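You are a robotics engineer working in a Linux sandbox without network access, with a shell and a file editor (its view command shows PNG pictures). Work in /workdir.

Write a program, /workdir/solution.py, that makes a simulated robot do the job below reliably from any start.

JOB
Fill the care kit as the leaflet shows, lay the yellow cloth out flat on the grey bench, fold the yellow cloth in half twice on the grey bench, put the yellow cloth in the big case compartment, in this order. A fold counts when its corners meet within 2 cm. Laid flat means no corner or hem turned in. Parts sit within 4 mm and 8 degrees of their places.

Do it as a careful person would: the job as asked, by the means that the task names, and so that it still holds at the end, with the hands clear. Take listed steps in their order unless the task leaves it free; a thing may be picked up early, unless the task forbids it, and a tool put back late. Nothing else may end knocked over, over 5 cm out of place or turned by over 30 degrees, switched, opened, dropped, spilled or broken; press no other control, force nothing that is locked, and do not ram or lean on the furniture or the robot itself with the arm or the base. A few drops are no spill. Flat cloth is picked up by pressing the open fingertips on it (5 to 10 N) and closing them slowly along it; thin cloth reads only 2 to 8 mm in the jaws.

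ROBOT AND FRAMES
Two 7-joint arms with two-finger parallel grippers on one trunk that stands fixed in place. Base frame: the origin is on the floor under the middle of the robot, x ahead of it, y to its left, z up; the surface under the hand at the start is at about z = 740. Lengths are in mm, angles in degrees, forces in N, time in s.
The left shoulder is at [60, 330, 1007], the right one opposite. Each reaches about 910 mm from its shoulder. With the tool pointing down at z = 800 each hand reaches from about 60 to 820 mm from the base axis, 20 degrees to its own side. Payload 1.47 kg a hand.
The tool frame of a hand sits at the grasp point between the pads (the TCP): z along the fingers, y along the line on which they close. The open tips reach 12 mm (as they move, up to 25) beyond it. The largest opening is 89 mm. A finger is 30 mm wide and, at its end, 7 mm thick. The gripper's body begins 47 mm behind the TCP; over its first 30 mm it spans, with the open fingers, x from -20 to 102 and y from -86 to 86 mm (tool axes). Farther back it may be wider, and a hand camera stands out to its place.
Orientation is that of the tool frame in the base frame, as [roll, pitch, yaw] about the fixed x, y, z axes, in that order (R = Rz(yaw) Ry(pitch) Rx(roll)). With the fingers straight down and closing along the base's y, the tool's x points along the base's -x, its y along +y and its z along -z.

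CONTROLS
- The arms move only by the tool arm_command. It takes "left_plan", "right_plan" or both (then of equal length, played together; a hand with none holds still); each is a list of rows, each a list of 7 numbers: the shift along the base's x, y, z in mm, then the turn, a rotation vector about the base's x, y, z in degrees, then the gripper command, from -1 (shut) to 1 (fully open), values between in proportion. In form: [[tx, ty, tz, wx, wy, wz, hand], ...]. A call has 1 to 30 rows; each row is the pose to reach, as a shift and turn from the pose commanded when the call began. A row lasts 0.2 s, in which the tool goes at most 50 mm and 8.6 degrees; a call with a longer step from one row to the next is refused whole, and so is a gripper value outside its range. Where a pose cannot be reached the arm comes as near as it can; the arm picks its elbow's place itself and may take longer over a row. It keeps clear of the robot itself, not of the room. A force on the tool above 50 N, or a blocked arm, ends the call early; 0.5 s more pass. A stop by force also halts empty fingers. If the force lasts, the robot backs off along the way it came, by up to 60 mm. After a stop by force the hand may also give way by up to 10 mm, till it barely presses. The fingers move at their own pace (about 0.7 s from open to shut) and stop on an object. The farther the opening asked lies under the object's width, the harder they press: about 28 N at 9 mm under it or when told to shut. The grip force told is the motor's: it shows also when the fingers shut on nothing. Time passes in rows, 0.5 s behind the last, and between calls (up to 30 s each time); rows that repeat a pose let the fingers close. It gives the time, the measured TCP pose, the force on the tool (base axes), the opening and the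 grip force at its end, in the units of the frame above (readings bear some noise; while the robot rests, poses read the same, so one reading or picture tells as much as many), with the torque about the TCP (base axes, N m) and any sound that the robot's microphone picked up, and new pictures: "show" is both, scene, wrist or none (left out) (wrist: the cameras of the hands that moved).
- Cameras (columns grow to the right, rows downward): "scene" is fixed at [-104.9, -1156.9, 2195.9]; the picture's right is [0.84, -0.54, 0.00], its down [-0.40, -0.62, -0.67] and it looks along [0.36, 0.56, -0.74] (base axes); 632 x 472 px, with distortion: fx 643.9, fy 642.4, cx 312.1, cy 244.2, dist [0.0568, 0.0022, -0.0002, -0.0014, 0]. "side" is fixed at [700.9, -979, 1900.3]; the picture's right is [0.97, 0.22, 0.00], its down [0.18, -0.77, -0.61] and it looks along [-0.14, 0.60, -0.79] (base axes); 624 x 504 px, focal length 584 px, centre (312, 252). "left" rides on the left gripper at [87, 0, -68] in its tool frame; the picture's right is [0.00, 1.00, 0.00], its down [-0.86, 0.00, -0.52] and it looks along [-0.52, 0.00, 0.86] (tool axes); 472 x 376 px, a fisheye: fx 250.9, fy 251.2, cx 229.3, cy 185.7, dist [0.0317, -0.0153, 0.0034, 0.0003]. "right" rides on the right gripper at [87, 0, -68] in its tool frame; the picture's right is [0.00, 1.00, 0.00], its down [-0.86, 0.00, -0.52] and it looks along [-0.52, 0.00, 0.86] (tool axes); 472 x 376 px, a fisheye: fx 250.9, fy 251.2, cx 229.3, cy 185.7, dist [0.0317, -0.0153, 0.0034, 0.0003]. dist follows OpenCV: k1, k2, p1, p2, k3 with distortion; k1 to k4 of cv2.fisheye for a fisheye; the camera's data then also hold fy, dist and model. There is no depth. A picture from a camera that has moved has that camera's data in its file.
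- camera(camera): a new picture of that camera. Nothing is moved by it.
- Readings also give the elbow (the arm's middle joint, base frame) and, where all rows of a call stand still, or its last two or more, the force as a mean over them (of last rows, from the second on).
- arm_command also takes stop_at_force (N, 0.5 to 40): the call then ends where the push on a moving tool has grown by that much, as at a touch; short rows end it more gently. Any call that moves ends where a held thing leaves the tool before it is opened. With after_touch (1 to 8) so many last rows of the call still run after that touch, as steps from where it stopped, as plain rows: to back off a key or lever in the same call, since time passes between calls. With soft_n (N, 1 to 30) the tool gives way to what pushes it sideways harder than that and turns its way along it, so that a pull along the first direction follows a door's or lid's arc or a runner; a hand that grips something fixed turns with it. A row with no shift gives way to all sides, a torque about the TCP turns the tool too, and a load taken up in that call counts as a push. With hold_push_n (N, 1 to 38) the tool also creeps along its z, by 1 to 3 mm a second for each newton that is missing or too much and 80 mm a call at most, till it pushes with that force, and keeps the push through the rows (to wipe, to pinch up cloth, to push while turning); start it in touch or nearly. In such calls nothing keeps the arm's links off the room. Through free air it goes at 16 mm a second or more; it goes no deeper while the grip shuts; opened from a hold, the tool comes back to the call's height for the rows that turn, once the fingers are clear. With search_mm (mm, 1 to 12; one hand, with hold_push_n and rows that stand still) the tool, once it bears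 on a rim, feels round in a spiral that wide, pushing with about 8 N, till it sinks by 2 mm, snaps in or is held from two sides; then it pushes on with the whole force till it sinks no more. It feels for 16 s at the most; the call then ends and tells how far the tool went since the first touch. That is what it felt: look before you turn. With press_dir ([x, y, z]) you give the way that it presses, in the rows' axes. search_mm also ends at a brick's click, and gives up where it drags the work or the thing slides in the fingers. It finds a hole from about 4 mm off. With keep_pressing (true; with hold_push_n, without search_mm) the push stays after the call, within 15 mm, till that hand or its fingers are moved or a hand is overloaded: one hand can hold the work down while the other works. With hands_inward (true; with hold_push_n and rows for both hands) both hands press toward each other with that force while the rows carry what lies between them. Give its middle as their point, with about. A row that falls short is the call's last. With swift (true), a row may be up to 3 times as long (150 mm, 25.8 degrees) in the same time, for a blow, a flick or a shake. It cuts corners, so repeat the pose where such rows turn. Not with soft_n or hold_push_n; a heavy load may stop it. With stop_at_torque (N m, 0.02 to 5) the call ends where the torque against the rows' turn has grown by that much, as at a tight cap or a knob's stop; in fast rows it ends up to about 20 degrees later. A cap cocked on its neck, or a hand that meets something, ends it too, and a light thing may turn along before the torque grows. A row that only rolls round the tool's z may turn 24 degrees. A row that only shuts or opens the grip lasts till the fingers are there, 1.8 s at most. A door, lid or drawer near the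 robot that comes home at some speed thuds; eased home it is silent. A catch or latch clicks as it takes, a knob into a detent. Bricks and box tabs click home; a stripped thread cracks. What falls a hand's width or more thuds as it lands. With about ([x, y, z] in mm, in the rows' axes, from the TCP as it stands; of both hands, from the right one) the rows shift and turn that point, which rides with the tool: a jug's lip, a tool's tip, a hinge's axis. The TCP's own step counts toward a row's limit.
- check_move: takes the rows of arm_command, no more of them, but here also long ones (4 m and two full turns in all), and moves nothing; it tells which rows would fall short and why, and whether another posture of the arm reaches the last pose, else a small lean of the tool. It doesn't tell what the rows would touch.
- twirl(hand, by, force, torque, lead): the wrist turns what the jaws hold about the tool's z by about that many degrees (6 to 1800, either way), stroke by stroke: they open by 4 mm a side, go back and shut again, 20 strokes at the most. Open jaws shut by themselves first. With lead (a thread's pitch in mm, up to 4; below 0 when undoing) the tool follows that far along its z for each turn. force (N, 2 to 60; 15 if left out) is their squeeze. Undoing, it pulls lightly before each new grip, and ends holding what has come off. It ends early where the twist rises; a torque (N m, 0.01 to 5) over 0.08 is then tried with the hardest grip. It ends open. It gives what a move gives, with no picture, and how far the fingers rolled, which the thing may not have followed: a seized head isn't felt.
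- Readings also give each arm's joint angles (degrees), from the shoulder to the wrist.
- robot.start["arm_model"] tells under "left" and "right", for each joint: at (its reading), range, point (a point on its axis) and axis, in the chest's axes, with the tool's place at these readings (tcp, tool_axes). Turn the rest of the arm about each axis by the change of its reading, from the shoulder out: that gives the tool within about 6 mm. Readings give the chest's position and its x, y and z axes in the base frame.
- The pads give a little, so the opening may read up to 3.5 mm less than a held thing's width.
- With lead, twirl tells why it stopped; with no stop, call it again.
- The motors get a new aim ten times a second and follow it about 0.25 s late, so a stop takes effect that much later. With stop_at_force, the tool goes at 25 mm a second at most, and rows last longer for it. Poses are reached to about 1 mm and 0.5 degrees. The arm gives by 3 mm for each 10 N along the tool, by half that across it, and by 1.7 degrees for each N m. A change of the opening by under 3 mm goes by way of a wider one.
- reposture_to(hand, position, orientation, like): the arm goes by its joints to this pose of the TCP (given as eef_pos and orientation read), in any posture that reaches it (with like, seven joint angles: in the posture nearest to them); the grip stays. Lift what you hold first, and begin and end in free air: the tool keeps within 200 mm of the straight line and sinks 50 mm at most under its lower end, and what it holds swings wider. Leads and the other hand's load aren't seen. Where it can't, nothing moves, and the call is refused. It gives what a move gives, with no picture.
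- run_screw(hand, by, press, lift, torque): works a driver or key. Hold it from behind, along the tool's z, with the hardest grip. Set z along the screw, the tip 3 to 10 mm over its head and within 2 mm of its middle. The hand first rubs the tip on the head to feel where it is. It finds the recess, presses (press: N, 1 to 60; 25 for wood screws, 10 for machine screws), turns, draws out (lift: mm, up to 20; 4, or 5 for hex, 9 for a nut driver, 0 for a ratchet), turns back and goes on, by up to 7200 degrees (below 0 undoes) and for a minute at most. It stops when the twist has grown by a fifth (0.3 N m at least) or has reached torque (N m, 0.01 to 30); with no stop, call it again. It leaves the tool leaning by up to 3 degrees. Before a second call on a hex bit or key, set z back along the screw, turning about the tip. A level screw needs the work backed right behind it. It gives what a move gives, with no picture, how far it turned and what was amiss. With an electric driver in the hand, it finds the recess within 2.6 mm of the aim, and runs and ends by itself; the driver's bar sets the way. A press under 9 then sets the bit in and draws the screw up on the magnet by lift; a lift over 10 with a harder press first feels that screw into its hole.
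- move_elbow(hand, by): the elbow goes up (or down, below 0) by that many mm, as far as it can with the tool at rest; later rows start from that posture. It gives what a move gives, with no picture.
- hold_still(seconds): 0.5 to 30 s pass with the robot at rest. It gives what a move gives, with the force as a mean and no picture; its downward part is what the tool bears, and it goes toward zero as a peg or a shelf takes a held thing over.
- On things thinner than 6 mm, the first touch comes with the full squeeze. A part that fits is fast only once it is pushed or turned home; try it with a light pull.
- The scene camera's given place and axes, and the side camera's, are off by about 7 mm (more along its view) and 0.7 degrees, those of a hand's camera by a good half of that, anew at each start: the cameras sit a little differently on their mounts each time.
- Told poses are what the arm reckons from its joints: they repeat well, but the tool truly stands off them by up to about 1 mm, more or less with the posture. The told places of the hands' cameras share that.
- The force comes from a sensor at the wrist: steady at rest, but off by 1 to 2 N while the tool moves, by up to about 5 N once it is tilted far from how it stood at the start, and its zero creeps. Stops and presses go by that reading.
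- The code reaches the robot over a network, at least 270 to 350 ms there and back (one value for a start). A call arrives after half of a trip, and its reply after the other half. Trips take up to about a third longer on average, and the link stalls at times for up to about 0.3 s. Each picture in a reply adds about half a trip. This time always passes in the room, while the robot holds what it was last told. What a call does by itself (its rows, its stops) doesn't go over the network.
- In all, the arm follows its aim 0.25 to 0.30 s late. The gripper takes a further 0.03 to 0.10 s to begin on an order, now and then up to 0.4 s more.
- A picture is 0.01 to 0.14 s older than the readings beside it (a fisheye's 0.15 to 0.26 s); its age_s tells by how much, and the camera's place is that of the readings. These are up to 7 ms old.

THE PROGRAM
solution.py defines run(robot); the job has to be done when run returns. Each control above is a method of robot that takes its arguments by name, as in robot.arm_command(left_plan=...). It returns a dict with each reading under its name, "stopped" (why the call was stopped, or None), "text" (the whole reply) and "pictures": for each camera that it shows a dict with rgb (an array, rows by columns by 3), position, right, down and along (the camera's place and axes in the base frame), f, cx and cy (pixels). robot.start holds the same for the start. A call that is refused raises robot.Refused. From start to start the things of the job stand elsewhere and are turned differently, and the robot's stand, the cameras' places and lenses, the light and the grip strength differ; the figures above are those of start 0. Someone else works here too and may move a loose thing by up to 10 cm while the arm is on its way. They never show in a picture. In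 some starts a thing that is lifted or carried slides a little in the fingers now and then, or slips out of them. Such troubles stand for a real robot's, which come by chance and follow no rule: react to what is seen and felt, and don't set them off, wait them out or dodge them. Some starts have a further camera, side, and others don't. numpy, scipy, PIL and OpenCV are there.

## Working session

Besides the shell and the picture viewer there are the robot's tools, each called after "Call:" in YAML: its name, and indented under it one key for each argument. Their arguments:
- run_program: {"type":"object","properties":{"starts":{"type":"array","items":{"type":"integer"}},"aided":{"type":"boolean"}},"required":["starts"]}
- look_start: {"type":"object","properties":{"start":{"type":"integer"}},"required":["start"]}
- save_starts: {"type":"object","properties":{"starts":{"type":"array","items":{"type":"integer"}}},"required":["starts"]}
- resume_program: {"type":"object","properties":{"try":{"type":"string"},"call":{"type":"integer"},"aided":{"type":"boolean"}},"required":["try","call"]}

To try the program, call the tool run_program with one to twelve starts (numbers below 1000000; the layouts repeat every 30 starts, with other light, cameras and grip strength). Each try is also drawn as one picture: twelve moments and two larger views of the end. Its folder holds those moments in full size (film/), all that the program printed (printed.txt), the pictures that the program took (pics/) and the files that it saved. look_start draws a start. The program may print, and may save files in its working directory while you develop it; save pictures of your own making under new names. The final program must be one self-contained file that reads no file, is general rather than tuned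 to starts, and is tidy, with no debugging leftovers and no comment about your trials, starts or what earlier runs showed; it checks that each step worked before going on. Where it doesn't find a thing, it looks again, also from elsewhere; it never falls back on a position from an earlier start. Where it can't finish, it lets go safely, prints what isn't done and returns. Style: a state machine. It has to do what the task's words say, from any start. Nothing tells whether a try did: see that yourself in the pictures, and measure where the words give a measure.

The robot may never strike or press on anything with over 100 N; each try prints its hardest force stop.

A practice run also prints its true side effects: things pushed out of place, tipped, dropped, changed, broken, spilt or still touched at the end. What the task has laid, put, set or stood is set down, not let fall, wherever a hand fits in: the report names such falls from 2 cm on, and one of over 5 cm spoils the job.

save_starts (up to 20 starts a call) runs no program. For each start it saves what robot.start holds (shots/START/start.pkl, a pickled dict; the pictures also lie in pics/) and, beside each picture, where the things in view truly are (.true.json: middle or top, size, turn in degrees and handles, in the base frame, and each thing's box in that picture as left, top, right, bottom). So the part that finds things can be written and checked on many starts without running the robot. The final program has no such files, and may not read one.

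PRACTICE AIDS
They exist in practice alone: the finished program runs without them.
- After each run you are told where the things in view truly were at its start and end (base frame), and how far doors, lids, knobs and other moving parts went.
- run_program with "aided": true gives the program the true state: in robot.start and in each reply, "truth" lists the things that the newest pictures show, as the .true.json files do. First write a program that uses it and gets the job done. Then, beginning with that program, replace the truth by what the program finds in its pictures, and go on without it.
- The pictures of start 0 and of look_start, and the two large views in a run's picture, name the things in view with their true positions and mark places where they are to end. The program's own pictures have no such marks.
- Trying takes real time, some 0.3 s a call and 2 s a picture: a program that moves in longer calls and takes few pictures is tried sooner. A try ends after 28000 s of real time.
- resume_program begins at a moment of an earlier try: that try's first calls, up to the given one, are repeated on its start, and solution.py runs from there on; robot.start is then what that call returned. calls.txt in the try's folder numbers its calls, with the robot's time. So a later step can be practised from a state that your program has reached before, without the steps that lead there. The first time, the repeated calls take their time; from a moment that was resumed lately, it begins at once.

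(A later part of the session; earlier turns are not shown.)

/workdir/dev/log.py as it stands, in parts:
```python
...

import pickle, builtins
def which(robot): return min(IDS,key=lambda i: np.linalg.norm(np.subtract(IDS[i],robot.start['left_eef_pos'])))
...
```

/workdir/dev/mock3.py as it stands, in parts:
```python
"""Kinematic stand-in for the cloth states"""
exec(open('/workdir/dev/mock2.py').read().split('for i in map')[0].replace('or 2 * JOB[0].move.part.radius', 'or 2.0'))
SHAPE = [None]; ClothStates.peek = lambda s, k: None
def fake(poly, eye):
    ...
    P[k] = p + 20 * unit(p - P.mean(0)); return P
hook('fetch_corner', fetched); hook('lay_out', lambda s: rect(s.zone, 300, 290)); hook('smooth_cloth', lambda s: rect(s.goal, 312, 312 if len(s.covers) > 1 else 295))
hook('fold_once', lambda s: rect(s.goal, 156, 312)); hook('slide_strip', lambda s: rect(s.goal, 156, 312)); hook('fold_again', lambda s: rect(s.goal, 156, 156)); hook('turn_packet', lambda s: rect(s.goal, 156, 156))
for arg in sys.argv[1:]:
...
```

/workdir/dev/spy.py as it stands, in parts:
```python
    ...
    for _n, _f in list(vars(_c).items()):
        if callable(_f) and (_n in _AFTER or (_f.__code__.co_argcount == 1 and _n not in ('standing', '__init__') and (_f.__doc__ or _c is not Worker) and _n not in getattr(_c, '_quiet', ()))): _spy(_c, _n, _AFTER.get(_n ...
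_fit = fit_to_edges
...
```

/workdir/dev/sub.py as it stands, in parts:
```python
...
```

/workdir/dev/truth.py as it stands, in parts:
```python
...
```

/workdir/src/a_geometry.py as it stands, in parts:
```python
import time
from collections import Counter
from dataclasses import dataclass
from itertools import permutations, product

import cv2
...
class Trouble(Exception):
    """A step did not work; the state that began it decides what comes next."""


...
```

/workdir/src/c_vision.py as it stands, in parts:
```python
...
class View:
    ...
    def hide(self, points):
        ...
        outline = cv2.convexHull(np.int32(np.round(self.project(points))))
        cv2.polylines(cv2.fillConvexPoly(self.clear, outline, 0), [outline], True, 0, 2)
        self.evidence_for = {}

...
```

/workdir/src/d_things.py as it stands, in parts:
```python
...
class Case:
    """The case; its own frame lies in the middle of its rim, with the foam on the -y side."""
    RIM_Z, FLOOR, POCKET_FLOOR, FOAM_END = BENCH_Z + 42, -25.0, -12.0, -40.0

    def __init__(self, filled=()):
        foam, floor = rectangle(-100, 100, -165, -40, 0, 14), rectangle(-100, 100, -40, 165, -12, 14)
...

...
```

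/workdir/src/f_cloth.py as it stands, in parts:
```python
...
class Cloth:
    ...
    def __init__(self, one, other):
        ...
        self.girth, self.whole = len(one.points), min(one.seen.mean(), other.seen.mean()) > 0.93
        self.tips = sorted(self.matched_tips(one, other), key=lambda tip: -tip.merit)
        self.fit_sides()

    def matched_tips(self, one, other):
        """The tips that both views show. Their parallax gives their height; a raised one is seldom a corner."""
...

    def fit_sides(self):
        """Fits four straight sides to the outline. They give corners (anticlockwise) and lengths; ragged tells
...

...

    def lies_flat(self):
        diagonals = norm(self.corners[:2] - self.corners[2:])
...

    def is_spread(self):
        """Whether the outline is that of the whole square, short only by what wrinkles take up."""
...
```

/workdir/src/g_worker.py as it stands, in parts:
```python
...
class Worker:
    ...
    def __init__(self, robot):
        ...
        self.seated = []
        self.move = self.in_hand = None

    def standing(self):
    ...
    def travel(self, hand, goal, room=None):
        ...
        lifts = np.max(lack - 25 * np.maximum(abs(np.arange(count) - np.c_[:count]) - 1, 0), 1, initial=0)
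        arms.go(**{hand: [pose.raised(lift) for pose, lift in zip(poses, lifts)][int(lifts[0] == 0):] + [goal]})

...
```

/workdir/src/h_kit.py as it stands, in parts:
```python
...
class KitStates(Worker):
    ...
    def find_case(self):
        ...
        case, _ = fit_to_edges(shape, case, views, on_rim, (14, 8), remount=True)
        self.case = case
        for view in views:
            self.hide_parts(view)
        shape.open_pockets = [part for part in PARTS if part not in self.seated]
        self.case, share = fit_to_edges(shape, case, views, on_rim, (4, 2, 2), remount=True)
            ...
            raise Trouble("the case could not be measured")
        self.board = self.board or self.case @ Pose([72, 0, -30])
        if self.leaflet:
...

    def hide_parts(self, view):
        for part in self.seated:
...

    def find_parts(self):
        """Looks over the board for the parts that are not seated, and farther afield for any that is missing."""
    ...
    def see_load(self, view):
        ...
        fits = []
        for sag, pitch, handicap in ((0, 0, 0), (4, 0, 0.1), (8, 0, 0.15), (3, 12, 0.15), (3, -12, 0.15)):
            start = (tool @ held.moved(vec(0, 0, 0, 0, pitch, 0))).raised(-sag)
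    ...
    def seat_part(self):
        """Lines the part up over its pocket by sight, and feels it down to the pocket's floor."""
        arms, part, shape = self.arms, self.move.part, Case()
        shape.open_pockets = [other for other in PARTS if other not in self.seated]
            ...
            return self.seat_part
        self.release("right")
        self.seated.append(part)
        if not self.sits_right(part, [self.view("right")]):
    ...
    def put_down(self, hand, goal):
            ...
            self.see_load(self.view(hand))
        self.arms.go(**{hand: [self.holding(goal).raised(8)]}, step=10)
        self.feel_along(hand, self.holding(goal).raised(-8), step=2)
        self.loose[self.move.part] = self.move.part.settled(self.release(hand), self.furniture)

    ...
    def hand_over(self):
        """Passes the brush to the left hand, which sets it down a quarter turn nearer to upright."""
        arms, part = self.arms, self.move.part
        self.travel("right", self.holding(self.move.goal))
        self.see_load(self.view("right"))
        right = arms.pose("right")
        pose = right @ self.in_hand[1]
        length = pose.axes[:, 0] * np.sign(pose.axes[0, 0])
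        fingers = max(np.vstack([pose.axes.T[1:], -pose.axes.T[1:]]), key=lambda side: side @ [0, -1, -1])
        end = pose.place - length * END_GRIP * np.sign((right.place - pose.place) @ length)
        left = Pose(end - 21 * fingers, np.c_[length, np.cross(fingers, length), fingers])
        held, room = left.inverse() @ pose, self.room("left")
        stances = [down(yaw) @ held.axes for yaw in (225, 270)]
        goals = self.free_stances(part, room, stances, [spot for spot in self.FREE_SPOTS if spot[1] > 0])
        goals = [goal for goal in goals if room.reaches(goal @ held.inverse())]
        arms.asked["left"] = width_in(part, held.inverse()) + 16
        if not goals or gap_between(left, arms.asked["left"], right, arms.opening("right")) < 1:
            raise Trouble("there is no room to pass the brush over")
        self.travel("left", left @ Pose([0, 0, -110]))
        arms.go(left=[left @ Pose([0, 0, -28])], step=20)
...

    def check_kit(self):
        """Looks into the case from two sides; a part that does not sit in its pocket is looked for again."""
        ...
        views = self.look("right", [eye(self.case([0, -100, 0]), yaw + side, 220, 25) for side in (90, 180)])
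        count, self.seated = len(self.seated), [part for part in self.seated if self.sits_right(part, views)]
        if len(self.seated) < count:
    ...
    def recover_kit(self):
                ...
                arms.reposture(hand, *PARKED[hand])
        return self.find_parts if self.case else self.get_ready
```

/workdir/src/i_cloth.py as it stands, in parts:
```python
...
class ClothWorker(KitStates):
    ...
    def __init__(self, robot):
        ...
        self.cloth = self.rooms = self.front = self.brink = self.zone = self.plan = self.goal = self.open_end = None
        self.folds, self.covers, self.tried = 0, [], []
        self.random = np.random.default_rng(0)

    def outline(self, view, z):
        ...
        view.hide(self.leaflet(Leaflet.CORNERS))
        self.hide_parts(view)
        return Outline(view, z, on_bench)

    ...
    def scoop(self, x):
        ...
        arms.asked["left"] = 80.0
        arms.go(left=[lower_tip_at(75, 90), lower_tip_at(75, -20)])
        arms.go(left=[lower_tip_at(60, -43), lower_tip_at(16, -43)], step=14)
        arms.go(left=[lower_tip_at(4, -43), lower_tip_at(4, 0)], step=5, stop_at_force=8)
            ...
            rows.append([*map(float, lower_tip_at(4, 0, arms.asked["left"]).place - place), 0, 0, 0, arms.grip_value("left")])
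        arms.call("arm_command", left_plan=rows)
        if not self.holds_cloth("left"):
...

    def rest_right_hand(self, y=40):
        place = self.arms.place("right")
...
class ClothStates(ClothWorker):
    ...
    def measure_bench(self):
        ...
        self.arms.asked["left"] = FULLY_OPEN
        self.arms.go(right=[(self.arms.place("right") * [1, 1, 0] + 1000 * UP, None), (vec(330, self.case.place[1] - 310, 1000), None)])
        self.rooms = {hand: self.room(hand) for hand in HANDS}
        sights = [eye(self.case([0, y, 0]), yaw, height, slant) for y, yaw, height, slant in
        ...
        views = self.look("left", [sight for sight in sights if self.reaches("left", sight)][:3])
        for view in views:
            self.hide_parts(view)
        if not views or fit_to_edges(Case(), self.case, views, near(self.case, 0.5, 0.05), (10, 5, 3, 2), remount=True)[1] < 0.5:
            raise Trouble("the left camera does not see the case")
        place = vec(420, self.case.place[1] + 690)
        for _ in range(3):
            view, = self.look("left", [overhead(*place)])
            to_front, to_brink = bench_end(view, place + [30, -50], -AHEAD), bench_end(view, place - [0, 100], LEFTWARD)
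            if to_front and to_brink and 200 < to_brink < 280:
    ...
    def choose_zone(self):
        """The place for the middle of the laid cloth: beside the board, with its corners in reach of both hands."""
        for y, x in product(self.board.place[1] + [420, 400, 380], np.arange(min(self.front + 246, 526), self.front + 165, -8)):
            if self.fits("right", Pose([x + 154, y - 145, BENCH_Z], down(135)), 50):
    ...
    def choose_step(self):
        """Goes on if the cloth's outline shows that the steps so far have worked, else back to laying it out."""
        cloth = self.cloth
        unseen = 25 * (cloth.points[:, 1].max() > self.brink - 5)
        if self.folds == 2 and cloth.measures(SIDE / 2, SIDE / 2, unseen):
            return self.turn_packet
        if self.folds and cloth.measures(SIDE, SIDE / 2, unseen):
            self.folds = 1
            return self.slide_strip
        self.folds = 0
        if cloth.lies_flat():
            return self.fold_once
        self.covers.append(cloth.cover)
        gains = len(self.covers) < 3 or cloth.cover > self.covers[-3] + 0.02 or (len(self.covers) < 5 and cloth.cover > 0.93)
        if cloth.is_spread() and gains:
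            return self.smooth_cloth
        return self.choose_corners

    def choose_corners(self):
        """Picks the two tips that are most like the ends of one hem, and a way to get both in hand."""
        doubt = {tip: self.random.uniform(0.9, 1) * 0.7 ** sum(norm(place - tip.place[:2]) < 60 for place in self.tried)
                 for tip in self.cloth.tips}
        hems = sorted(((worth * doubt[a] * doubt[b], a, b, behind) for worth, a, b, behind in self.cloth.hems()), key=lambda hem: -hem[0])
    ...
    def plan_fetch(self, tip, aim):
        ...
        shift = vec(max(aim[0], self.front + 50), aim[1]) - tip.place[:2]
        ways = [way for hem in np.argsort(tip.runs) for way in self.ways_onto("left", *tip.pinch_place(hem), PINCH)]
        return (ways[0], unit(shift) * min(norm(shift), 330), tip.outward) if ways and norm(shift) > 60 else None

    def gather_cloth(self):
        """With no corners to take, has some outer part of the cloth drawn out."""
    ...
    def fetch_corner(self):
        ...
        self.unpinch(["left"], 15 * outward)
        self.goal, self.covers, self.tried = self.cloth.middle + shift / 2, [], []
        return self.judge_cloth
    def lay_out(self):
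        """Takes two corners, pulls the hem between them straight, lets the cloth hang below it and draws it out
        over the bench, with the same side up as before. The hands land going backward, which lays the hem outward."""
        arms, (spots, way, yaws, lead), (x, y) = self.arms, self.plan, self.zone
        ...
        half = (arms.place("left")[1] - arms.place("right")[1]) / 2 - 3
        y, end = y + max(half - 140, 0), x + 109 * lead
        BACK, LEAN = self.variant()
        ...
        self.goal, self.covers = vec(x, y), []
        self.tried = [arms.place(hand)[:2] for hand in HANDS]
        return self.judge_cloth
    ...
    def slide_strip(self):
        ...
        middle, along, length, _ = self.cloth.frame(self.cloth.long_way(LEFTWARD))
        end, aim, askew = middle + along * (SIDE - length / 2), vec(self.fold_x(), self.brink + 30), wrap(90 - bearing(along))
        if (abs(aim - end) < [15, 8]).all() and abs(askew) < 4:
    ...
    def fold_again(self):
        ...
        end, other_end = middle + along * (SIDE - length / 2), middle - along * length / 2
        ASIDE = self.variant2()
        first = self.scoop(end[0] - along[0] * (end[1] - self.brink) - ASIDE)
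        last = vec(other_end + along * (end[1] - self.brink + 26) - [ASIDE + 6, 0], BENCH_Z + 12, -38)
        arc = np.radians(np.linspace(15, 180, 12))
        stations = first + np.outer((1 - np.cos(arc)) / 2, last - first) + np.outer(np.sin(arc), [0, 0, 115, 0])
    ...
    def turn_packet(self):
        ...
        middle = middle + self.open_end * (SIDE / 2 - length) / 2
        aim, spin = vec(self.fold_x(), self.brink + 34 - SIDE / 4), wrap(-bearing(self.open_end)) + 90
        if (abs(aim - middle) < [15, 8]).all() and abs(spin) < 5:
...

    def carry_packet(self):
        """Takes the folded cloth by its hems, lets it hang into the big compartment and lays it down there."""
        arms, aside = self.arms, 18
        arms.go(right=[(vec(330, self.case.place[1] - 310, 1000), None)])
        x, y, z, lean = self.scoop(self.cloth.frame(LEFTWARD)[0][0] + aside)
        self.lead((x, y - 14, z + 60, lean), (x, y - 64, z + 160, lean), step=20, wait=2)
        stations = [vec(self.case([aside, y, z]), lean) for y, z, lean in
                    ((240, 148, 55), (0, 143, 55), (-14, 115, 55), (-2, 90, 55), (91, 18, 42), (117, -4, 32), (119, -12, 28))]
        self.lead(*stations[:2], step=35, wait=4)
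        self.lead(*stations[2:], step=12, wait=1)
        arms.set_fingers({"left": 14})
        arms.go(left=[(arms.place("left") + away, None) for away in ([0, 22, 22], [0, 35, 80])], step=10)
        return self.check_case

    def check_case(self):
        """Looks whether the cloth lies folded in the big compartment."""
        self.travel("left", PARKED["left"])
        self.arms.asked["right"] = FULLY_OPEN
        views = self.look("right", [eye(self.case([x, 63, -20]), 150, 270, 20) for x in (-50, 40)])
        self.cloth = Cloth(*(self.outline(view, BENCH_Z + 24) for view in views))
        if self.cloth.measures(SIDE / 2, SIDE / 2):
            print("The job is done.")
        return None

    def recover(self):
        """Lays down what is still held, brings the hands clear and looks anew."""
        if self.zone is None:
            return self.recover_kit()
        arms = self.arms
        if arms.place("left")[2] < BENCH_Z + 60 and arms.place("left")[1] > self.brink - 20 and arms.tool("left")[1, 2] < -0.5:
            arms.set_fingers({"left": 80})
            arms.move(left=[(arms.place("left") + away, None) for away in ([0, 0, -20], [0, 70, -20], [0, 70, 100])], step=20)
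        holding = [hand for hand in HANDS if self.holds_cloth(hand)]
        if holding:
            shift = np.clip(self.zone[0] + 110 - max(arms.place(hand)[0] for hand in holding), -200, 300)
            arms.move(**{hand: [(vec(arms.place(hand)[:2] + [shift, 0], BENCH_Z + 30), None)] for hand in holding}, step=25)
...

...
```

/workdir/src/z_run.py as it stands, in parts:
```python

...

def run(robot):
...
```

```bash
cd /workdir; cp -r src /tmp/src_before_0835; cat > /tmp/ed.py <<'E'
import sys; sys.path.insert(0,'/workdir/dev')
from sub import sub, between
sub('src/a_geometry.py', 'import time\nfrom collections import Counter\n', 'from collections import Counter\nfrom contextlib import suppress\nfrom copy import copy\n',
    '"""A step did not work; the state that began it decides what comes next."""', '"""A step did not work; the machine recovers and looks anew."""')
sub('dev/log.py', 'import pickle, builtins', 'import pickle, builtins, time')
sub('src/c_vision.py', "        cv2.polylines(cv2.fillConvexPoly(self.clear, outline, 0), [outline], True, 0, 2)\n",
    "        self.clear = cv2.polylines(cv2.fillConvexPoly(self.clear.copy(), outline, 0), [outline], True, 0, 2)\n")
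sub('src/g_worker.py', "[int(lifts[0] == 0):] + [goal]})", "[int(lifts[0] == 0):] + [goal]}, wait=2)",
    "        self.move = self.in_hand = None\n", "        self.move = self.in_hand = self.carry_on = self.seat_in_case = None\n        self.missed = False\n")
# ---- kit
K='src/h_kit.py'
between(K, "        self.case = case\n        for view in views:\n            self.hide_parts(view)\n        shape.open", "        self.board = self.board or", '''        for view in views:
            self.hide_parts(view, case)
        shape.open_pockets = [part for part in PARTS if part not in self.seated]
        case, share = fit_to_edges(shape, case, views, on_rim, (4, 2, 2), remount=True)
        if share < 0.45:
            raise Trouble("the case could not be measured")
        self.case = case
''')
between(K, "    def hide_parts(self, view):", "    def find_parts", '''    def hide_parts(self, view, case):
        for part in self.seated:
            view.hide((case @ part.seat())(part.rims[part.rims[:, 2] > 6 - part.half_height]))
        if self.in_hand:
            view.hide((view.hand_pose @ self.in_hand[1])(self.move.part.rims))

    def refit_case(self, views):
        """Follows the case if it has shifted a little; False if the views do not show it near its place."""
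        shape, views = Case(), [copy(view) for view in views]
        shape.open_pockets = [part for part in PARTS if part not in self.seated]
        for view in views:
            self.hide_parts(view, self.case)
        for reaches in ((6, 3, 2), (12, 6, 3, 2)) if views else ():
            case, share = fit_to_edges(shape, self.case, views, near(self.case, [4, 4, 0.05], [0.03, 0.03, 0.7]), reaches)
            if share > 0.4:
                self.case = case
                return True
        return False

''')
sub(K, "(8, 0, 0.15), (3, 12, 0.15)", "(8, 0, 0.15), (13, 0, 0.2), (18, 0, 0.2), (3, 12, 0.15)")
between(K, "        arms, part, shape = self.arms, self.move.part, Case()", "        self.release(\"right\")\n        self.seated", '''        arms, part = self.arms, self.move.part
        self.travel("right", self.holding(self.case @ self.seat_in_case).raised(36))
        view = self.view("right")
        self.see_load(view)
        if not self.refit_case([view]):
            self.rise("right", 50)
            return self.find_case
        home = self.holding(self.case @ self.seat_in_case)
        arms.go(right=[home.raised(30)], step=10, wait=1)
        self.feel_along("right", home.raised(-1.5))
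        if self.missed and arms.place("right")[2] > home.place[2] + 7:
            arms.call("arm_command", right_plan=[[0] * 6 + [-1]] * 3, hold_push_n=6, search_mm=4, press_dir=[0, 0, -1])
        self.missed = arms.place("right")[2] > home.place[2] + 7
        if self.missed:
            self.rise("right", 15)
            return self.seat_part
''')
sub(K, '''        self.arms.go(**{hand: [self.holding(goal).raised(8)]}, step=10)
        self.feel_along(hand, self.holding(goal).raised(-8), step=2)
''', '''        self.arms.go(**{hand: [self.holding(goal).raised(24)]}, step=10)
        self.feel_along(hand, self.holding(goal).raised(-8))
''', '''        count, self.seated = len(self.seated), [part''', '''        if not self.refit_case(views):
            return self.find_case
        count, self.seated = len(self.seated), [part''',
 "        return self.find_parts if self.case else self.get_ready", "        return self.find_case if self.case else self.get_ready")
# ---- cloth vision
F='src/f_cloth.py'
sub(F, '''        self.tips = sorted(self.matched_tips(one, other), key=lambda tip: -tip.merit)
        self.fit_sides()
''', '''        self.fit_sides()
        self.tips = sorted([*self.matched_tips(one, other), *self.dog_ears(one)], key=lambda tip: -tip.merit)
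''', '''    def fit_sides(self):''', '''    def dog_ears(self, outline):
        """Tips for the corners that are turned in on a cloth which lies flat otherwise."""
        for k, corner in enumerate(self.corners):
            apart = norm(outline.points - corner)
            if self.is_taut() and 7.5 <= apart.min() < 30:
                yield Tip(vec(corner, self.z), unit(self.corners[[k - 1, k - 3]] - corner), vec(99, 99), np.argmin(apart), 4)

    def fit_sides(self):''')
between(F, "    def lies_flat(self):", "    def is_spread", '''    def is_taut(self):
        """Whether the four sides have their full length and stand square."""
        return self.lengths.min() > SIDE - 11 and np.ptp(norm(self.corners[:2] - self.corners[2:])) < 20 and self.cover > 0.9

    def lies_flat(self):
        return self.is_taut() and self.ragged < 6.5 and self.clipped < 7.5

    def measures(self, length, width, unseen=0.0):
        """Whether the outline is that of a neat fold of this size, of which so much may hang out of sight."""
        over = np.sort(self.lengths) - [width, width, length, length]
        return -16 - unseen < over.min() and over.max() < 12 and self.ragged < 13 + unseen / 5

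''')
# ---- cloth states
C='src/i_cloth.py'
sub(C, "        self.folds, self.covers, self.tried = 0, [], []\n", "        self.folds, self.sights, self.tried = 0, [], []\n        self.was_flat, self.stowed, self.relays = False, False, 0\n",
 "        self.hide_parts(view)\n        return Outline", "        self.hide_parts(view, self.case)\n        return Outline",
 "            self.hide_parts(view)\n        if not views", "            self.hide_parts(view, self.case)\n        if not views",
 "np.arange(min(self.front + 246, 526), self.front + 165, -8)", "np.arange(np.clip(self.front + 246, 466, 526), self.front + 165, -8)",
 "self.goal, self.covers, self.tried = self.cloth.middle", "self.goal, self.sights, self.tried = self.cloth.middle",
 "self.brink + 30), wrap", "self.brink + 33), wrap", "self.brink + 34 - SIDE / 4", "self.brink + 37 - SIDE / 4")
between(C, "        arms.go(left=[lower_tip_at(60, -43), lower_tip_at(16, -43)], step=14)", "        arms.call(\"arm_command\", left_plan=rows)", '''        for out in (7, 10, 13):
            arms.go(left=[lower_tip_at(60, -43), lower_tip_at(out + 12, -43)], step=14)
            if not arms.move(left=[lower_tip_at(out, -43), lower_tip_at(out, 0)], step=5, stop_at_force=8):
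                break
        else:
            raise Trouble("the lower finger does not get past the bench's edge")
        rows, place = [], arms.place("left")
        for arms.asked["left"] in (70, 60, 50, 40, 30, 20, 10, 0, 0, 0, 0):
            rows.append([*map(float, lower_tip_at(out, 0, arms.asked["left"]).place - place), 0, 0, 0, arms.grip_value("left")])
''')
between(C, "        cloth = self.cloth\n        unseen =", "    def choose_corners", '''        cloth = self.cloth
        unseen = 25 * (cloth.points[:, 1].max() > self.brink - 5)
        if cloth.middle[1] < self.board.place[1] + 230:
            return self.retrieve_cloth
        if self.folds == 2 and cloth.measures(SIDE / 2, SIDE / 2, unseen):
            return self.turn_packet
        if self.folds and cloth.measures(SIDE, SIDE / 2, unseen):
            self.folds = 1
            return self.slide_strip
        self.folds, self.was_flat = 0, cloth.lies_flat()
        if self.was_flat or (cloth.is_taut() and self.relays > 7):
            return self.fold_once
        self.sights.append(cloth)
        gains = len(self.sights) < 3 or cloth.cover > self.sights[-3].cover + 0.02 or (len(self.sights) < 5 and cloth.cover > 0.93)
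        if cloth.is_spread() and gains and sum(sight.is_taut() for sight in self.sights) < 2:
            return self.smooth_cloth
        self.relays += cloth.is_taut()
        return self.choose_corners

''')
between(C, "        y, end = y + max(half - 140, 0)", "        self.tried = [arms.place(hand)[:2] for hand in HANDS]", '''        y, end = y + max(half - 140, 0), max(x + 95 * lead, 450 + 105 * lead, self.front + 95)
        lean = 35 * AHEAD * (lead < 0)
        stations = [abreast(vec(end - lead * back, y, BENCH_Z + up), half, 90, yaws, lean * (back > 0))
                    for back, up in ((320, 315), (310, 285), (255, 240), (0, 32), (0, 4))]
        arms.go(**legs([abreast(vec(400, y, BENCH_Z + 330), half, 90, yaws), stations[0]]), step=35, wait=3)
        arms.go(**legs(stations[1:4]), step=28, wait=1)
        arms.go(**legs(stations[4:]), step=7)
        self.unpinch(HANDS, 40 * lead * AHEAD)
        self.goal, self.sights = vec(end - 95 * lead, y), []
''')
sub(C, "with the same side up as before. The hands land going backward, which lays the hem outward.", "with the same side up as before.")
between(C, "        ASIDE = self.variant2()", "        arc = np.radians", '''        first = self.scoop(end[0] - along[0] * (end[1] - self.brink) - 5)
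        last = vec(other_end + along * (end[1] - first[1] + 23) - [10, 0], BENCH_Z + 12, -38)
''')
between(C, "    def carry_packet(self):", "    def recover(self):", '''    def carry_packet(self):
        """Takes the folded cloth by its hems, lets it hang into the big compartment and lays it down there."""
        arms, middle = self.arms, self.cloth.frame(LEFTWARD)[0]
        if not self.refit_case(self.view_case(90)):
            self.zone = None
            return self.find_case
        self.clear_case()
        aside = min(18, 455 - middle[0])
        x, y, z, lean = self.scoop(middle[0] + aside)
        self.lead((x, y - 14, z + 60, lean), (x, y - 64, z + 160, lean), step=20, wait=2)
        stations = [vec(self.case([aside, y, z]), lean) for y, z, lean in
                    ((240, 148, 55), (-10, 143, 55), (-24, 115, 55), (-12, 90, 55), (81, 18, 42), (107, -4, 32), (109, -12, 28))]
        self.lead(*stations[:2], step=35, wait=4)
        self.lead(*stations[2:], step=12, wait=1)
        arms.set_fingers({"left": 14})
        arms.go(left=[(arms.place("left") + away, None) for away in ([0, 22, 22], [0, 35, 80])], step=10)
        return self.check_case

    def check_case(self):
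        """Looks whether the cloth lies folded in the big compartment."""
        self.clear_bench()
        self.arms.asked["right"] = FULLY_OPEN
        views = self.look("right", [eye(self.case([x, 63, -20]), 150, 270, 20) for x in (-50, 40)])
        outlines = [self.outline(view, BENCH_Z + 24) for view in views]
        if len(outlines) < 2 or not all(outline.area for outline in outlines):
            return self.find_cloth
        self.cloth = Cloth(*outlines)
        spread = self.case.own(np.insert(self.cloth.points, 2, 0, axis=1))[:, :2] - Case.COMPARTMENT
        self.stowed = abs(spread).max() < 110 and self.cloth.measures(SIDE / 2, SIDE / 2, 15)
        return None if self.stowed else self.retrieve_cloth

    def retrieve_cloth(self):
        """Brings a cloth that lies badly in the case, or on the board, back to the free bench."""
        middle, ground = self.cloth.middle, self.rooms["right"].ground
        around = ground.widened(34)
        self.clear_bench()
        for share, point, yaw in product((0, 0.35, 0.7), self.cloth.points[::150], (180, 135, 90)):
            place = vec(middle + share * (point - middle), 0)
            spot = Pose(place + UP * (4 - ground.clearance(place)), down(yaw))
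            if around.clearance(spot.place) > 2 and self.fits("right", spot, PINCH):
                self.pinch({"right": spot}, 7)
                self.folds, self.sights, self.goal = 0, [], self.zone - [0, 60]
                self.arms.go(right=[(vec(place[:2], BENCH_Z + 300), None), (vec(450, self.zone[1] + 20, BENCH_Z + 260), None),
                                    (vec(450, self.zone[1] + 50, BENCH_Z + 32), None)], step=25)
                self.unpinch(["right"])
                return self.judge_cloth
        raise Trouble("the cloth cannot be taken from where it lies")

''')
sub(C, '''        self.arms.go(right=[(self.arms.place("right") * [1, 1, 0] + 1000 * UP, None), (vec(330, self.case.place[1] - 310, 1000), None)])
''', '''        self.clear_case()
''', '''    def rest_right_hand(self, y=40):''', '''    def clear_case(self):
        """Takes the right hand out of the way of a left hand that comes over the case."""
        self.arms.go(right=[(vec(self.arms.place("right")[:2], 1000), None), (vec(330, self.case.place[1] - 310, 1000), None)])

    def clear_bench(self):
        """Takes the left hand out of the way of a right hand that works over the case and beside it."""
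        self.travel("left", Pose(vec(400, self.zone[1] + 320, 1000), down(200)))

    def rest_right_hand(self, y=40):''')
between(C, "    def give_up(self, state):", None, '''    def finish(self):
        """Lets go safely of whatever is still held, and tells what is left undone."""
        if not self.stowed:
            with suppress(Trouble):
                self.recover()
        steps = {f"seating the {part.name}": part in self.seated for part in PARTS}
        steps.update({"laying the cloth out flat": self.was_flat, "folding the cloth twice": self.folds == 2,
                      "putting the cloth in the big compartment": self.stowed})
        undone = [step for step, done in steps.items() if not done]
        print("Not done: " + ", ".join(undone) + "." if undone else "The job is done.")
''')
sub('src/d_things.py', "    RIM_Z, FLOOR, POCKET_FLOOR, FOAM_END = BENCH_Z + 42, -25.0, -12.0, -40.0\n", "    RIM_Z, FLOOR, POCKET_FLOOR, FOAM_END = BENCH_Z + 42, -25.0, -12.0, -40.0\n    COMPARTMENT = vec(0, 63)\n")
between(K, '''        self.arms.asked["right"] = FULLY_OPEN
        yaw = bearing(self.case.axes[:, 0])
        views = self.look("right", [eye(self.case([0, -100, 0]), yaw + side, 220''', "        if not self.refit_case(views)", "        views = self.view_case(90, 180)\n")
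sub(K, "    def check_kit(self):", '''    def view_case(self, *sides):
        """The right camera's views of the foam, slanting along these bearings in the case's axes."""
        self.arms.asked["right"] = FULLY_OPEN
        return self.look("right", [eye(self.case([0, -100, 0]), bearing(self.case.axes[:, 0]) + side, 220, 25) for side in sides])

    def check_kit(self):''')
open('/workdir/src/z_run.py','w').write('''

# ------------------------------------------------------------ the state machine

def run(robot):
    job = ClothStates(robot)
    state, visits, troubles = job.get_ready, Counter(), Counter()
    while state and visits[state.__name__] < 40 and max(troubles.values(), default=0) < 8:
        visits[state.__name__] += 1
        try:
            state = state()
        except (Trouble, ValueError, cv2.error) as trouble:
            print(f"{state.__name__}: {trouble}")
            troubles[str(trouble)] += 1
            state = job.recover
    job.finish()
''')
sub('dev/mock3.py', "; ClothStates.peek = lambda s, k: None", "", "len(s.covers)", "len(s.sights)",
    "hook('turn_packet', lambda s: rect(s.goal, 156, 156))", "hook('turn_packet', lambda s: rect(s.goal, 156, 156)); hook('carry_packet', lambda s: rect(s.case([0, 63, 0])[:2], 156, 156))")
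E
python /tmp/ed.py && cat > dev/whole.py <<'E'

LIMIT[0] = 1050
E
cat >> dev/spy.py <<'E'
E
sed -i "s/_n not in ('standing', '__init__')/_n not in ('standing', '__init__', 'fold_x', 'clear_case', 'clear_bench', 'view_case')/" dev/spy.py
./mk clothonly; export OMP_NUM_THREADS=1; (timeout 500 python dev/mock3.py 0 2 8 9 2,0,150 0,0,200 | cut -c1-400 | head -40) & (timeout 500 python dev/mock3.py 1 4 10 13 21 2,0,-50| cut -c1-400 | head -40); wait
```

```text
1 [ 443. -300.] rows 2102 cpu 2 Not done: seating the wax tin, seating the round sponge, seating the oil bottle, sea fetch_ lay_ou smooth smooth zonezone [526. 12
4 [ 343. -350.] rows 2097 cpu 2 Not done: seating the wax tin, seating the round sponge, seating the oil bottle, sea fetch_ lay_ou smooth smooth zonezone [450.  7
10 [ 443. -250.] rows 3121 cpu 3 Not done: seating the wax tin, seating the round sponge, seating the oil bottle, sea fetch_ fetch_ fetch_ fetch_ fetch_ fetch_ fetch_ lay_ou smooth smooth zonezone [526. 17
13 [ 343. -350.] rows 1967 cpu 1 Not done: seating the wax tin, seating the round sponge, seating the oil bottle, sea lay_ou smooth smooth zonezone [466.  7
21 [ 393. -300.] rows 1934 cpu 1 Not done: seating the wax tin, seating the round sponge, seating the oil bottle, sea lay_ou smooth smooth zonezone [486. 12
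2,0,-50 [ 493. -400.] rows 2105 cpu 2 Not done: seating the wax tin, seating the round sponge, seating the oil bottle, sea fetch_ fetch_ fetch_ smooth smooth zonezone [510. 20
0 [ 343. -400.] rows 2170 cpu 2 Not done: seating the wax tin, seating the round sponge, seating the oil bottle, sea fetch_ lay_ou smooth smooth zonezone [466.  2
2 [ 493. -350.] rows 2627 cpu 3 Not done: seating the wax tin, seating the round sponge, seating the oil bottle, sea fetch_ fetch_ fetch_ fetch_ fetch_ lay_ou smooth smooth zonezone [526.  7
8 [ 443. -200.] rows 2885 cpu 4 Not done: seating the wax tin, seating the round sponge, seating the oil bottle, sea fetch_ fetch_ fetch_ fetch_ fetch_ fetch_ lay_ou smooth smooth zonezone [502. 22
9 [ 393. -350.] rows 1984 cpu 2 Not done: seating the wax tin, seating the round sponge, seating the oil bottle, sea lay_ou smooth smooth zonezone [486.  7
2,0,150 [ 493. -200.] rows 3548 cpu 4 carry_packet: the left hand fell short | carry_packet: the left hand fell short | carry_packet: the left hand fell short | carry_packet: the left hand fell short | carry_packet: the left hand fell short | carry_packet: the left hand fell short | carry_packet: the left hand fell short | carry_packet: the left hand fell short | Not done: seating the wax tin, sea
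0,0,200 [ 343. -200.] rows 1861 cpu 4 fetch_corner: the left hand fell short | fetch_corner: the left hand fell short | fetch_corner: the left hand fell short | fetch_corner: the left hand fell short | fetch_corner: the left hand fell short | fetch_corner: the left hand fell short | fetch_corner: the left hand fell short | fetch_corner: the left hand fell short | Not done: seating the wax tin, sea
```

```bash
cd /workdir; export OMP_NUM_THREADS=1; grep -m3 -B6 "fell short" /tmp/mock_log2.txt | cut -c1-260 | head -24; echo; grep -m1 -B8 "fell short" /tmp/mock_log0.txt | cut -c1-260; tail -3 /tmp/mock_log1.txt | cut -c1-400; grep -h "Not done" /tmp/mock_log{1,4,8,9,10,13,21}.txt | cut -c 150-400
```

```text
STATE choose_step
STATE turn_packet
STATE carry_packet
  #138 [0.0 r0] arm_com   R [493.0, -287.8, 925.3] y90 j7 102 w88.8 F[0.0, 0.0, 0.0] 
  #139 [0.0 r0] arm_com   R [330.0, -510.0, 1000.0] y90 j7 71 w88.8 F[0.0, 0.0, 0.0] 
  #140 [0.0 r0] arm_com   L [449.6, 703.3, 882.5] y-175 j7 -48 w80.0 F[0.0, 0.0, 0.0]  left hand out of reach [455. 710. 872.] (np.float64(180.0), array([-7.49469063e-15, -5.50000000e+01]))
PRINT carry_packet: the left hand fell short
--
STATE choose_step
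STATE turn_packet
STATE carry_packet
  #149 [0.0 r0] arm_com   R [493.0, -287.8, 925.3] y90 j7 102 w88.8 F[0.0, 0.0, 0.0] 
  #150 [0.0 r0] arm_com   R [330.0, -510.0, 1000.0] y90 j7 71 w88.8 F[0.0, 0.0, 0.0] 
  #151 [0.0 r0] arm_com   L [457.1, 703.3, 882.5] y-175 j7 -47 w80.0 F[0.0, 0.0, 0.0]  left hand out of reach [455. 710. 872.] (np.float64(180.0), array([-7.49469063e-15, -5.50000000e+01]))
PRINT carry_packet: the left hand fell short
--
STATE choose_step
STATE turn_packet
STATE carry_packet
  #160 [0.0 r0] arm_com   R [493.0, -287.8, 925.3] y90 j7 102 w88.8 F[0.0, 0.0, 0.0] 
  #161 [0.0 r0] arm_com   R [330.0, -510.0, 1000.0] y90 j7 71 w88.8 F[0.0, 0.0, 0.0] 
  #162 [0.0 r0] arm_com   L [457.1, 703.3, 882.5] y-175 j7 -47 w80.0 F[0.0, 0.0, 0.0]  left hand out of reach [455. 710. 872.] (np.float64(180.0), array([-7.49469063e-15, -5.50000000e+01]))
PRINT carry_packet: the left hand fell short

STATE fetch_corner
  #45 [0.0 r0] arm_com   L [329.4, 408.9, 844.1] y-36 j7 132 w40.0 F[0.0, 0.0, 0.0] 
  #46 [0.0 r0] arm_com   L [329.4, 408.9, 789.1] y-36 j7 130 w40.0 F[0.0, 0.0, 0.0] 
  #47 [0.0 r0] arm_com   L [329.4, 408.9, 767.1] y-36 j7 129 w40.0 F[0.0, 0.0, 0.0] 
  #48 [0.0 r0] arm_com   L [329.4, 408.9, 767.1] y-36 j7 128 w2.0 F[0.0, 0.0, 0.0] 
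  #49 [0.0 r0] arm_com   L [329.4, 408.9, 789.1] y-36 j7 128 w2.0 F[0.0, 0.0, 0.0] 
   > pinch [('left', [329.0, 409.0], 2.0)] cpu0.0
  #50 [0.0 r0] arm_com   L [448.2, 126.4, 776.0] y-36 j7 174 w2.0 F[0.0, 0.0, 0.0]  left hand out of reach [457. 105. 775.] (np.float64(-36.048321932956036), array([7.58382690e-36, 1.04197509e-35]))
PRINT fetch_corner: the left hand fell short
STATE finish
PRINT Not done: seating the wax tin, seating the round sponge, seating the oil bottle, seating the saddle brush, seating the grease tub, seating the paint bottle.
CPU 2.179650024
paint bottle.
paint bottle.
paint bottle.
paint bottle.
paint bottle.
paint bottle.
paint bottle.
```

```bash
cd /workdir; export OMP_NUM_THREADS=1; cat > /tmp/ed.py <<'E'
import sys; sys.path.insert(0,'/workdir/dev')
from sub import sub, between
C='src/i_cloth.py'
between(C, "        ways = [way for hem in np.argsort(tip.runs)", "    def gather_cloth", '''        shift = unit(shift) * min(norm(shift), 330)
        for way in (way for hem in np.argsort(tip.runs) for way in self.ways_onto("left", *tip.pinch_place(hem), PINCH)):
            if norm(shift) > 60 and all(self.reaches("left", way.moved(vec(f * shift, 35, 0, 0, 0))) for f in (0.5, 1)):
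                return way, shift, tip.outward
        return None

''')
sub(C, "[lower_tip_at(75, 90), lower_tip_at(75, -20)]", "[lower_tip_at(64, 75), lower_tip_at(64, -20)]", "min(18, 455 - middle[0])", "min(18, 450 - middle[0])")
E
python /tmp/ed.py; ./mk clothonly;  (timeout 500 python dev/mock3.py 2,0,150 0,0,200 1 3 5 6 7 11 12 14 15 16 17 | sed 's/Not done: seating the wax tin, seating the round sponge, seating the oil bottle, sea//' | cut -c1-200 | head -40) & (timeout 500 python dev/mock3.py 18 19 20 22 23 24 25 26 27 28 29 | sed 's/Not done: seating the wax tin, seating the round sponge, seating the oil bottle, sea//'| cut -c1-200 | head -40); wait; grep -h "Not done" /tmp/mock_log*.txt | cut -c 150-400 | sort | uniq -c
```

```text
18 [ 393. -250.] rows 2830 cpu 3  fetch_ fetch_ fetch_ fetch_ fetch_ fetch_ lay_ou smooth smooth zonezone [486. 17
19 [ 343. -250.] rows 2063 cpu 2  fetch_ lay_ou smooth smooth zonezone [450. 17
20 [ 393. -250.] rows 3278 cpu 4  fetch_ fetch_ fetch_ fetch_ fetch_ fetch_ fetch_ fetch_ lay_ou smooth smooth zonezone [486. 17
22 [ 443. -250.] rows 3462 cpu 5  fetch_ fetch_ fetch_ fetch_ fetch_ fetch_ fetch_ fetch_ fetch_ fetch_ fetch_ lay_ou smooth smooth zonezone [526. 17
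23 [ 393. -250.] rows 2709 cpu 4  fetch_ fetch_ fetch_ fetch_ fetch_ lay_ou smooth smooth zonezone [486. 17
24 [ 393. -350.] rows 2070 cpu 3  fetch_ lay_ou smooth smooth zonezone [486.  7
25 [ 343. -250.] rows 1979 cpu 2  lay_ou smooth smooth zonezone [466. 17
26 [ 443. -250.] rows 2058 cpu 3  fetch_ lay_ou smooth smooth zonezone [526. 17
27 [ 343. -400.] rows 2011 cpu 3  lay_ou smooth smooth zonezone [450.  2
28 [ 393. -350.] rows 1979 cpu 2  lay_ou smooth smooth zonezone [486.  7
29 [ 343. -400.] rows 2121 cpu 3  fetch_ lay_ou smooth smooth zonezone [450.  2
2,0,150 [ 493. -200.] rows 2539 cpu 3  fetch_ fetch_ fetch_ fetch_ lay_ou smooth smooth zonezone [510. 20
0,0,200 [ 343. -200.] rows 2345 cpu 3  fetch_ fetch_ fetch_ lay_ou smooth smooth zonezone [450. 22
1 [ 443. -300.] rows 2102 cpu 2  fetch_ lay_ou smooth smooth zonezone [526. 12
3 [ 343. -250.] rows 2917 cpu 3  fetch_ fetch_ fetch_ fetch_ fetch_ fetch_ lay_ou smooth smooth zonezone [466. 17
5 [ 343. -250.] rows 2550 cpu 3  fetch_ fetch_ fetch_ fetch_ lay_ou smooth smooth zonezone [450. 17
6 [ 343. -350.] rows 2111 cpu 3  fetch_ lay_ou smooth smooth zonezone [466.  7
7 [ 343. -250.] rows 2292 cpu 3  fetch_ fetch_ lay_ou smooth smooth zonezone [450. 17
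11 [ 443. -250.] rows 2409 cpu 3  fetch_ fetch_ fetch_ lay_ou smooth smooth zonezone [526. 17
12 [ 393. -250.] rows 2061 cpu 3  fetch_ lay_ou smooth smooth zonezone [486. 17
14 [ 343. -300.] rows 3595 cpu 6  fetch_ fetch_ fetch_ fetch_ fetch_ fetch_ fetch_ fetch_ fetch_ fetch_ fetch_ lay_ou smooth smooth zonezone [450. 12
15 [ 443. -350.] rows 4138 cpu 6  fetch_ fetch_ fetch_ fetch_ fetch_ fetch_ fetch_ fetch_ fetch_ fetch_ fetch_ fetch_ fetch_ fetch_ lay_ou smooth smooth zonezone [526.  7
16 [ 343. -350.] rows 1983 cpu 2  lay_ou smooth smooth zonezone [450.  7
17 [ 443. -350.] rows 3499 cpu 5  fetch_ fetch_ fetch_ fetch_ fetch_ fetch_ fetch_ fetch_ fetch_ fetch_ lay_ou smooth smooth zonezone [526.  7
     30 paint bottle.
```

```bash
cd /workdir; export OMP_NUM_THREADS=1; ./mk kitonly; (timeout 300 python dev/mock2.py 3 5 6 8 | cut -c1-250) & (timeout 300 python dev/mock2.py 10 13 14 17 | cut -c1-250); wait; ./mk whole; python -c "import ast;ast.parse(open('solution.py').read())"
```

```text
10 rows 897 cpu 2 KIT DONE | PRINT CRASH Traceback (most recent call last):
  File "<string>", line 2089, in run
  File "<string>", line 2040, in run
  File "<string>", line 2056, in g
  File "<string>", line 2078, in <lambda>
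TypeError: unsupported format string passed to NoneType.__format__

CPU 2.028658957
 
13 rows 1170 cpu 4 KIT DONE | PRINT CRASH Traceback (most recent call last):
  File "<string>", line 2089, in run
  File "<string>", line 2040, in run
  File "<string>", line 2056, in g
  File "<string>", line 2078, in <lambda>
TypeError: unsupported format string passed to NoneType.__format__

CPU 5.839466788
 set_aside set_aside
14 rows 900 cpu 2 KIT DONE | PRINT CRASH Traceback (most recent call last):
  File "<string>", line 2089, in run
  File "<string>", line 2040, in run
  File "<string>", line 2056, in g
  File "<string>", line 2078, in <lambda>
TypeError: unsupported format string passed to NoneType.__format__

CPU 7.560034329
 
17 rows 1107 cpu 4 KIT DONE | PRINT CRASH Traceback (most recent call last):
  File "<string>", line 2089, in run
  File "<string>", line 2040, in run
  File "<string>", line 2056, in g
  File "<string>", line 2078, in <lambda>
TypeError: unsupported format string passed to NoneType.__format__

CPU 11.821241876
 set_aside set_aside
3 rows 1948 cpu 7 seat_part: the right hand fell short | check_kit: the right hand fell short | KIT DONE | PRINT CRASH Traceback (most recent call last):
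  File "<string>", line 2089, in run
  File "<string>", line 2040, in run
  File "<string>", line 2056, in g
  File "<string>", line 2078, in <lambda>
TypeError: unsupported format string passed to NoneType.__format__

CPU 7.685299407
 set_aside set_aside set_aside set_aside
5 rows 908 cpu 2 KIT DONE | PRINT CRASH Traceback (most recent call last):
  File "<string>", line 2089, in run
  File "<string>", line 2040, in run
  File "<string>", line 2056, in g
  File "<string>", line 2078, in <lambda>
TypeError: unsupported format string passed to NoneType.__format__

CPU 9.39539385
 
6 rows 877 cpu 2 KIT DONE | PRINT CRASH Traceback (most recent call last):
  File "<string>", line 2089, in run
  File "<string>", line 2040, in run
  File "<string>", line 2056, in g
  File "<string>", line 2078, in <lambda>
TypeError: unsupported format string passed to NoneType.__format__

CPU 11.10549921
 
8 rows 866 cpu 1 KIT DONE | PRINT CRASH Traceback (most recent call last):
  File "<string>", line 2089, in run
  File "<string>", line 2040, in run
  File "<string>", line 2056, in g
  File "<string>", line 2078, in <lambda>
TypeError: unsupported format string passed to NoneType.__format__

CPU 12.627081013
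 
```

```bash
cd /workdir; grep -B7 "fell short" /tmp/mock_log3.txt | cut -c1-280
```

```text
  #76 [0.0 r0] arm_com   R [423.0, -580.0, 880.0] y150 j7 170 w49.0 F[0.0, 0.0, 0.0] 
  #77 [0.0 r0] arm_com   R [423.0, -580.0, 805.3] y150 j7 170 w49.0 F[0.0, 0.0, 0.0] 
  #78 [0.0 r0] arm_com   R [423.0, -580.0, 783.6] y150 j7 170 w49.0 F[0.0, 0.0, 0.0] 
  #79 [0.0 r0] arm_com   R [423.0, -580.0, 783.6] y150 j7 170 w35.0 F[0.0, 0.0, 0.0] 
  #80 [0.0 r0] arm_com   R [423.0, -580.0, 816.6] y150 j7 170 w35.0 F[0.0, 0.0, 0.0] 
STATE seat_part
  #81 [0.0 r0] arm_com   R [406.6, -492.6, 842.6] y155 j7 174 w35.0 F[0.0, 0.0, 0.0]  right hand out of reach [ 401. -464.  871.] (np.float64(156.6609215321269), array([-0.,  0.]))
PRINT seat_part: the right hand fell short
--
  #141 [0.0 r0] arm_com   R [427.6, -320.3, 815.8] y-165 j7 162 w29.60266433516418 F[0.0, 0.0, 0.0] 
  #142 [0.0 r0] arm_com   R [427.6, -320.3, 885.8] y-165 j7 162 w29.60266433516418 F[0.0, 0.0, 0.0] 
   > sits_right paint bottle True [ 421.5 -321.9  795. ] t0  cpu0.0
STATE choose_move
   > choose_move paint bottle seat_part grip [-6.  0. 22.] pitch 15 open 37 from [ 477.2 -334.5  777. ] t0 [175. -15.   1.] to [ 422. -322.  795.] [-165.  -14.   -4.] cpu0.0
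STATE check_kit
  #143 [0.0 r0] arm_com   R [364.1, -333.5, 915.4] y116 j7 174 w88.8 F[0.0, 0.0, 0.0]  right hand out of reach [ 359. -335.  918.] (np.float64(109.68749999999996), array([-2.71666639, -5.60292856]))
PRINT check_kit: the right hand fell short
```

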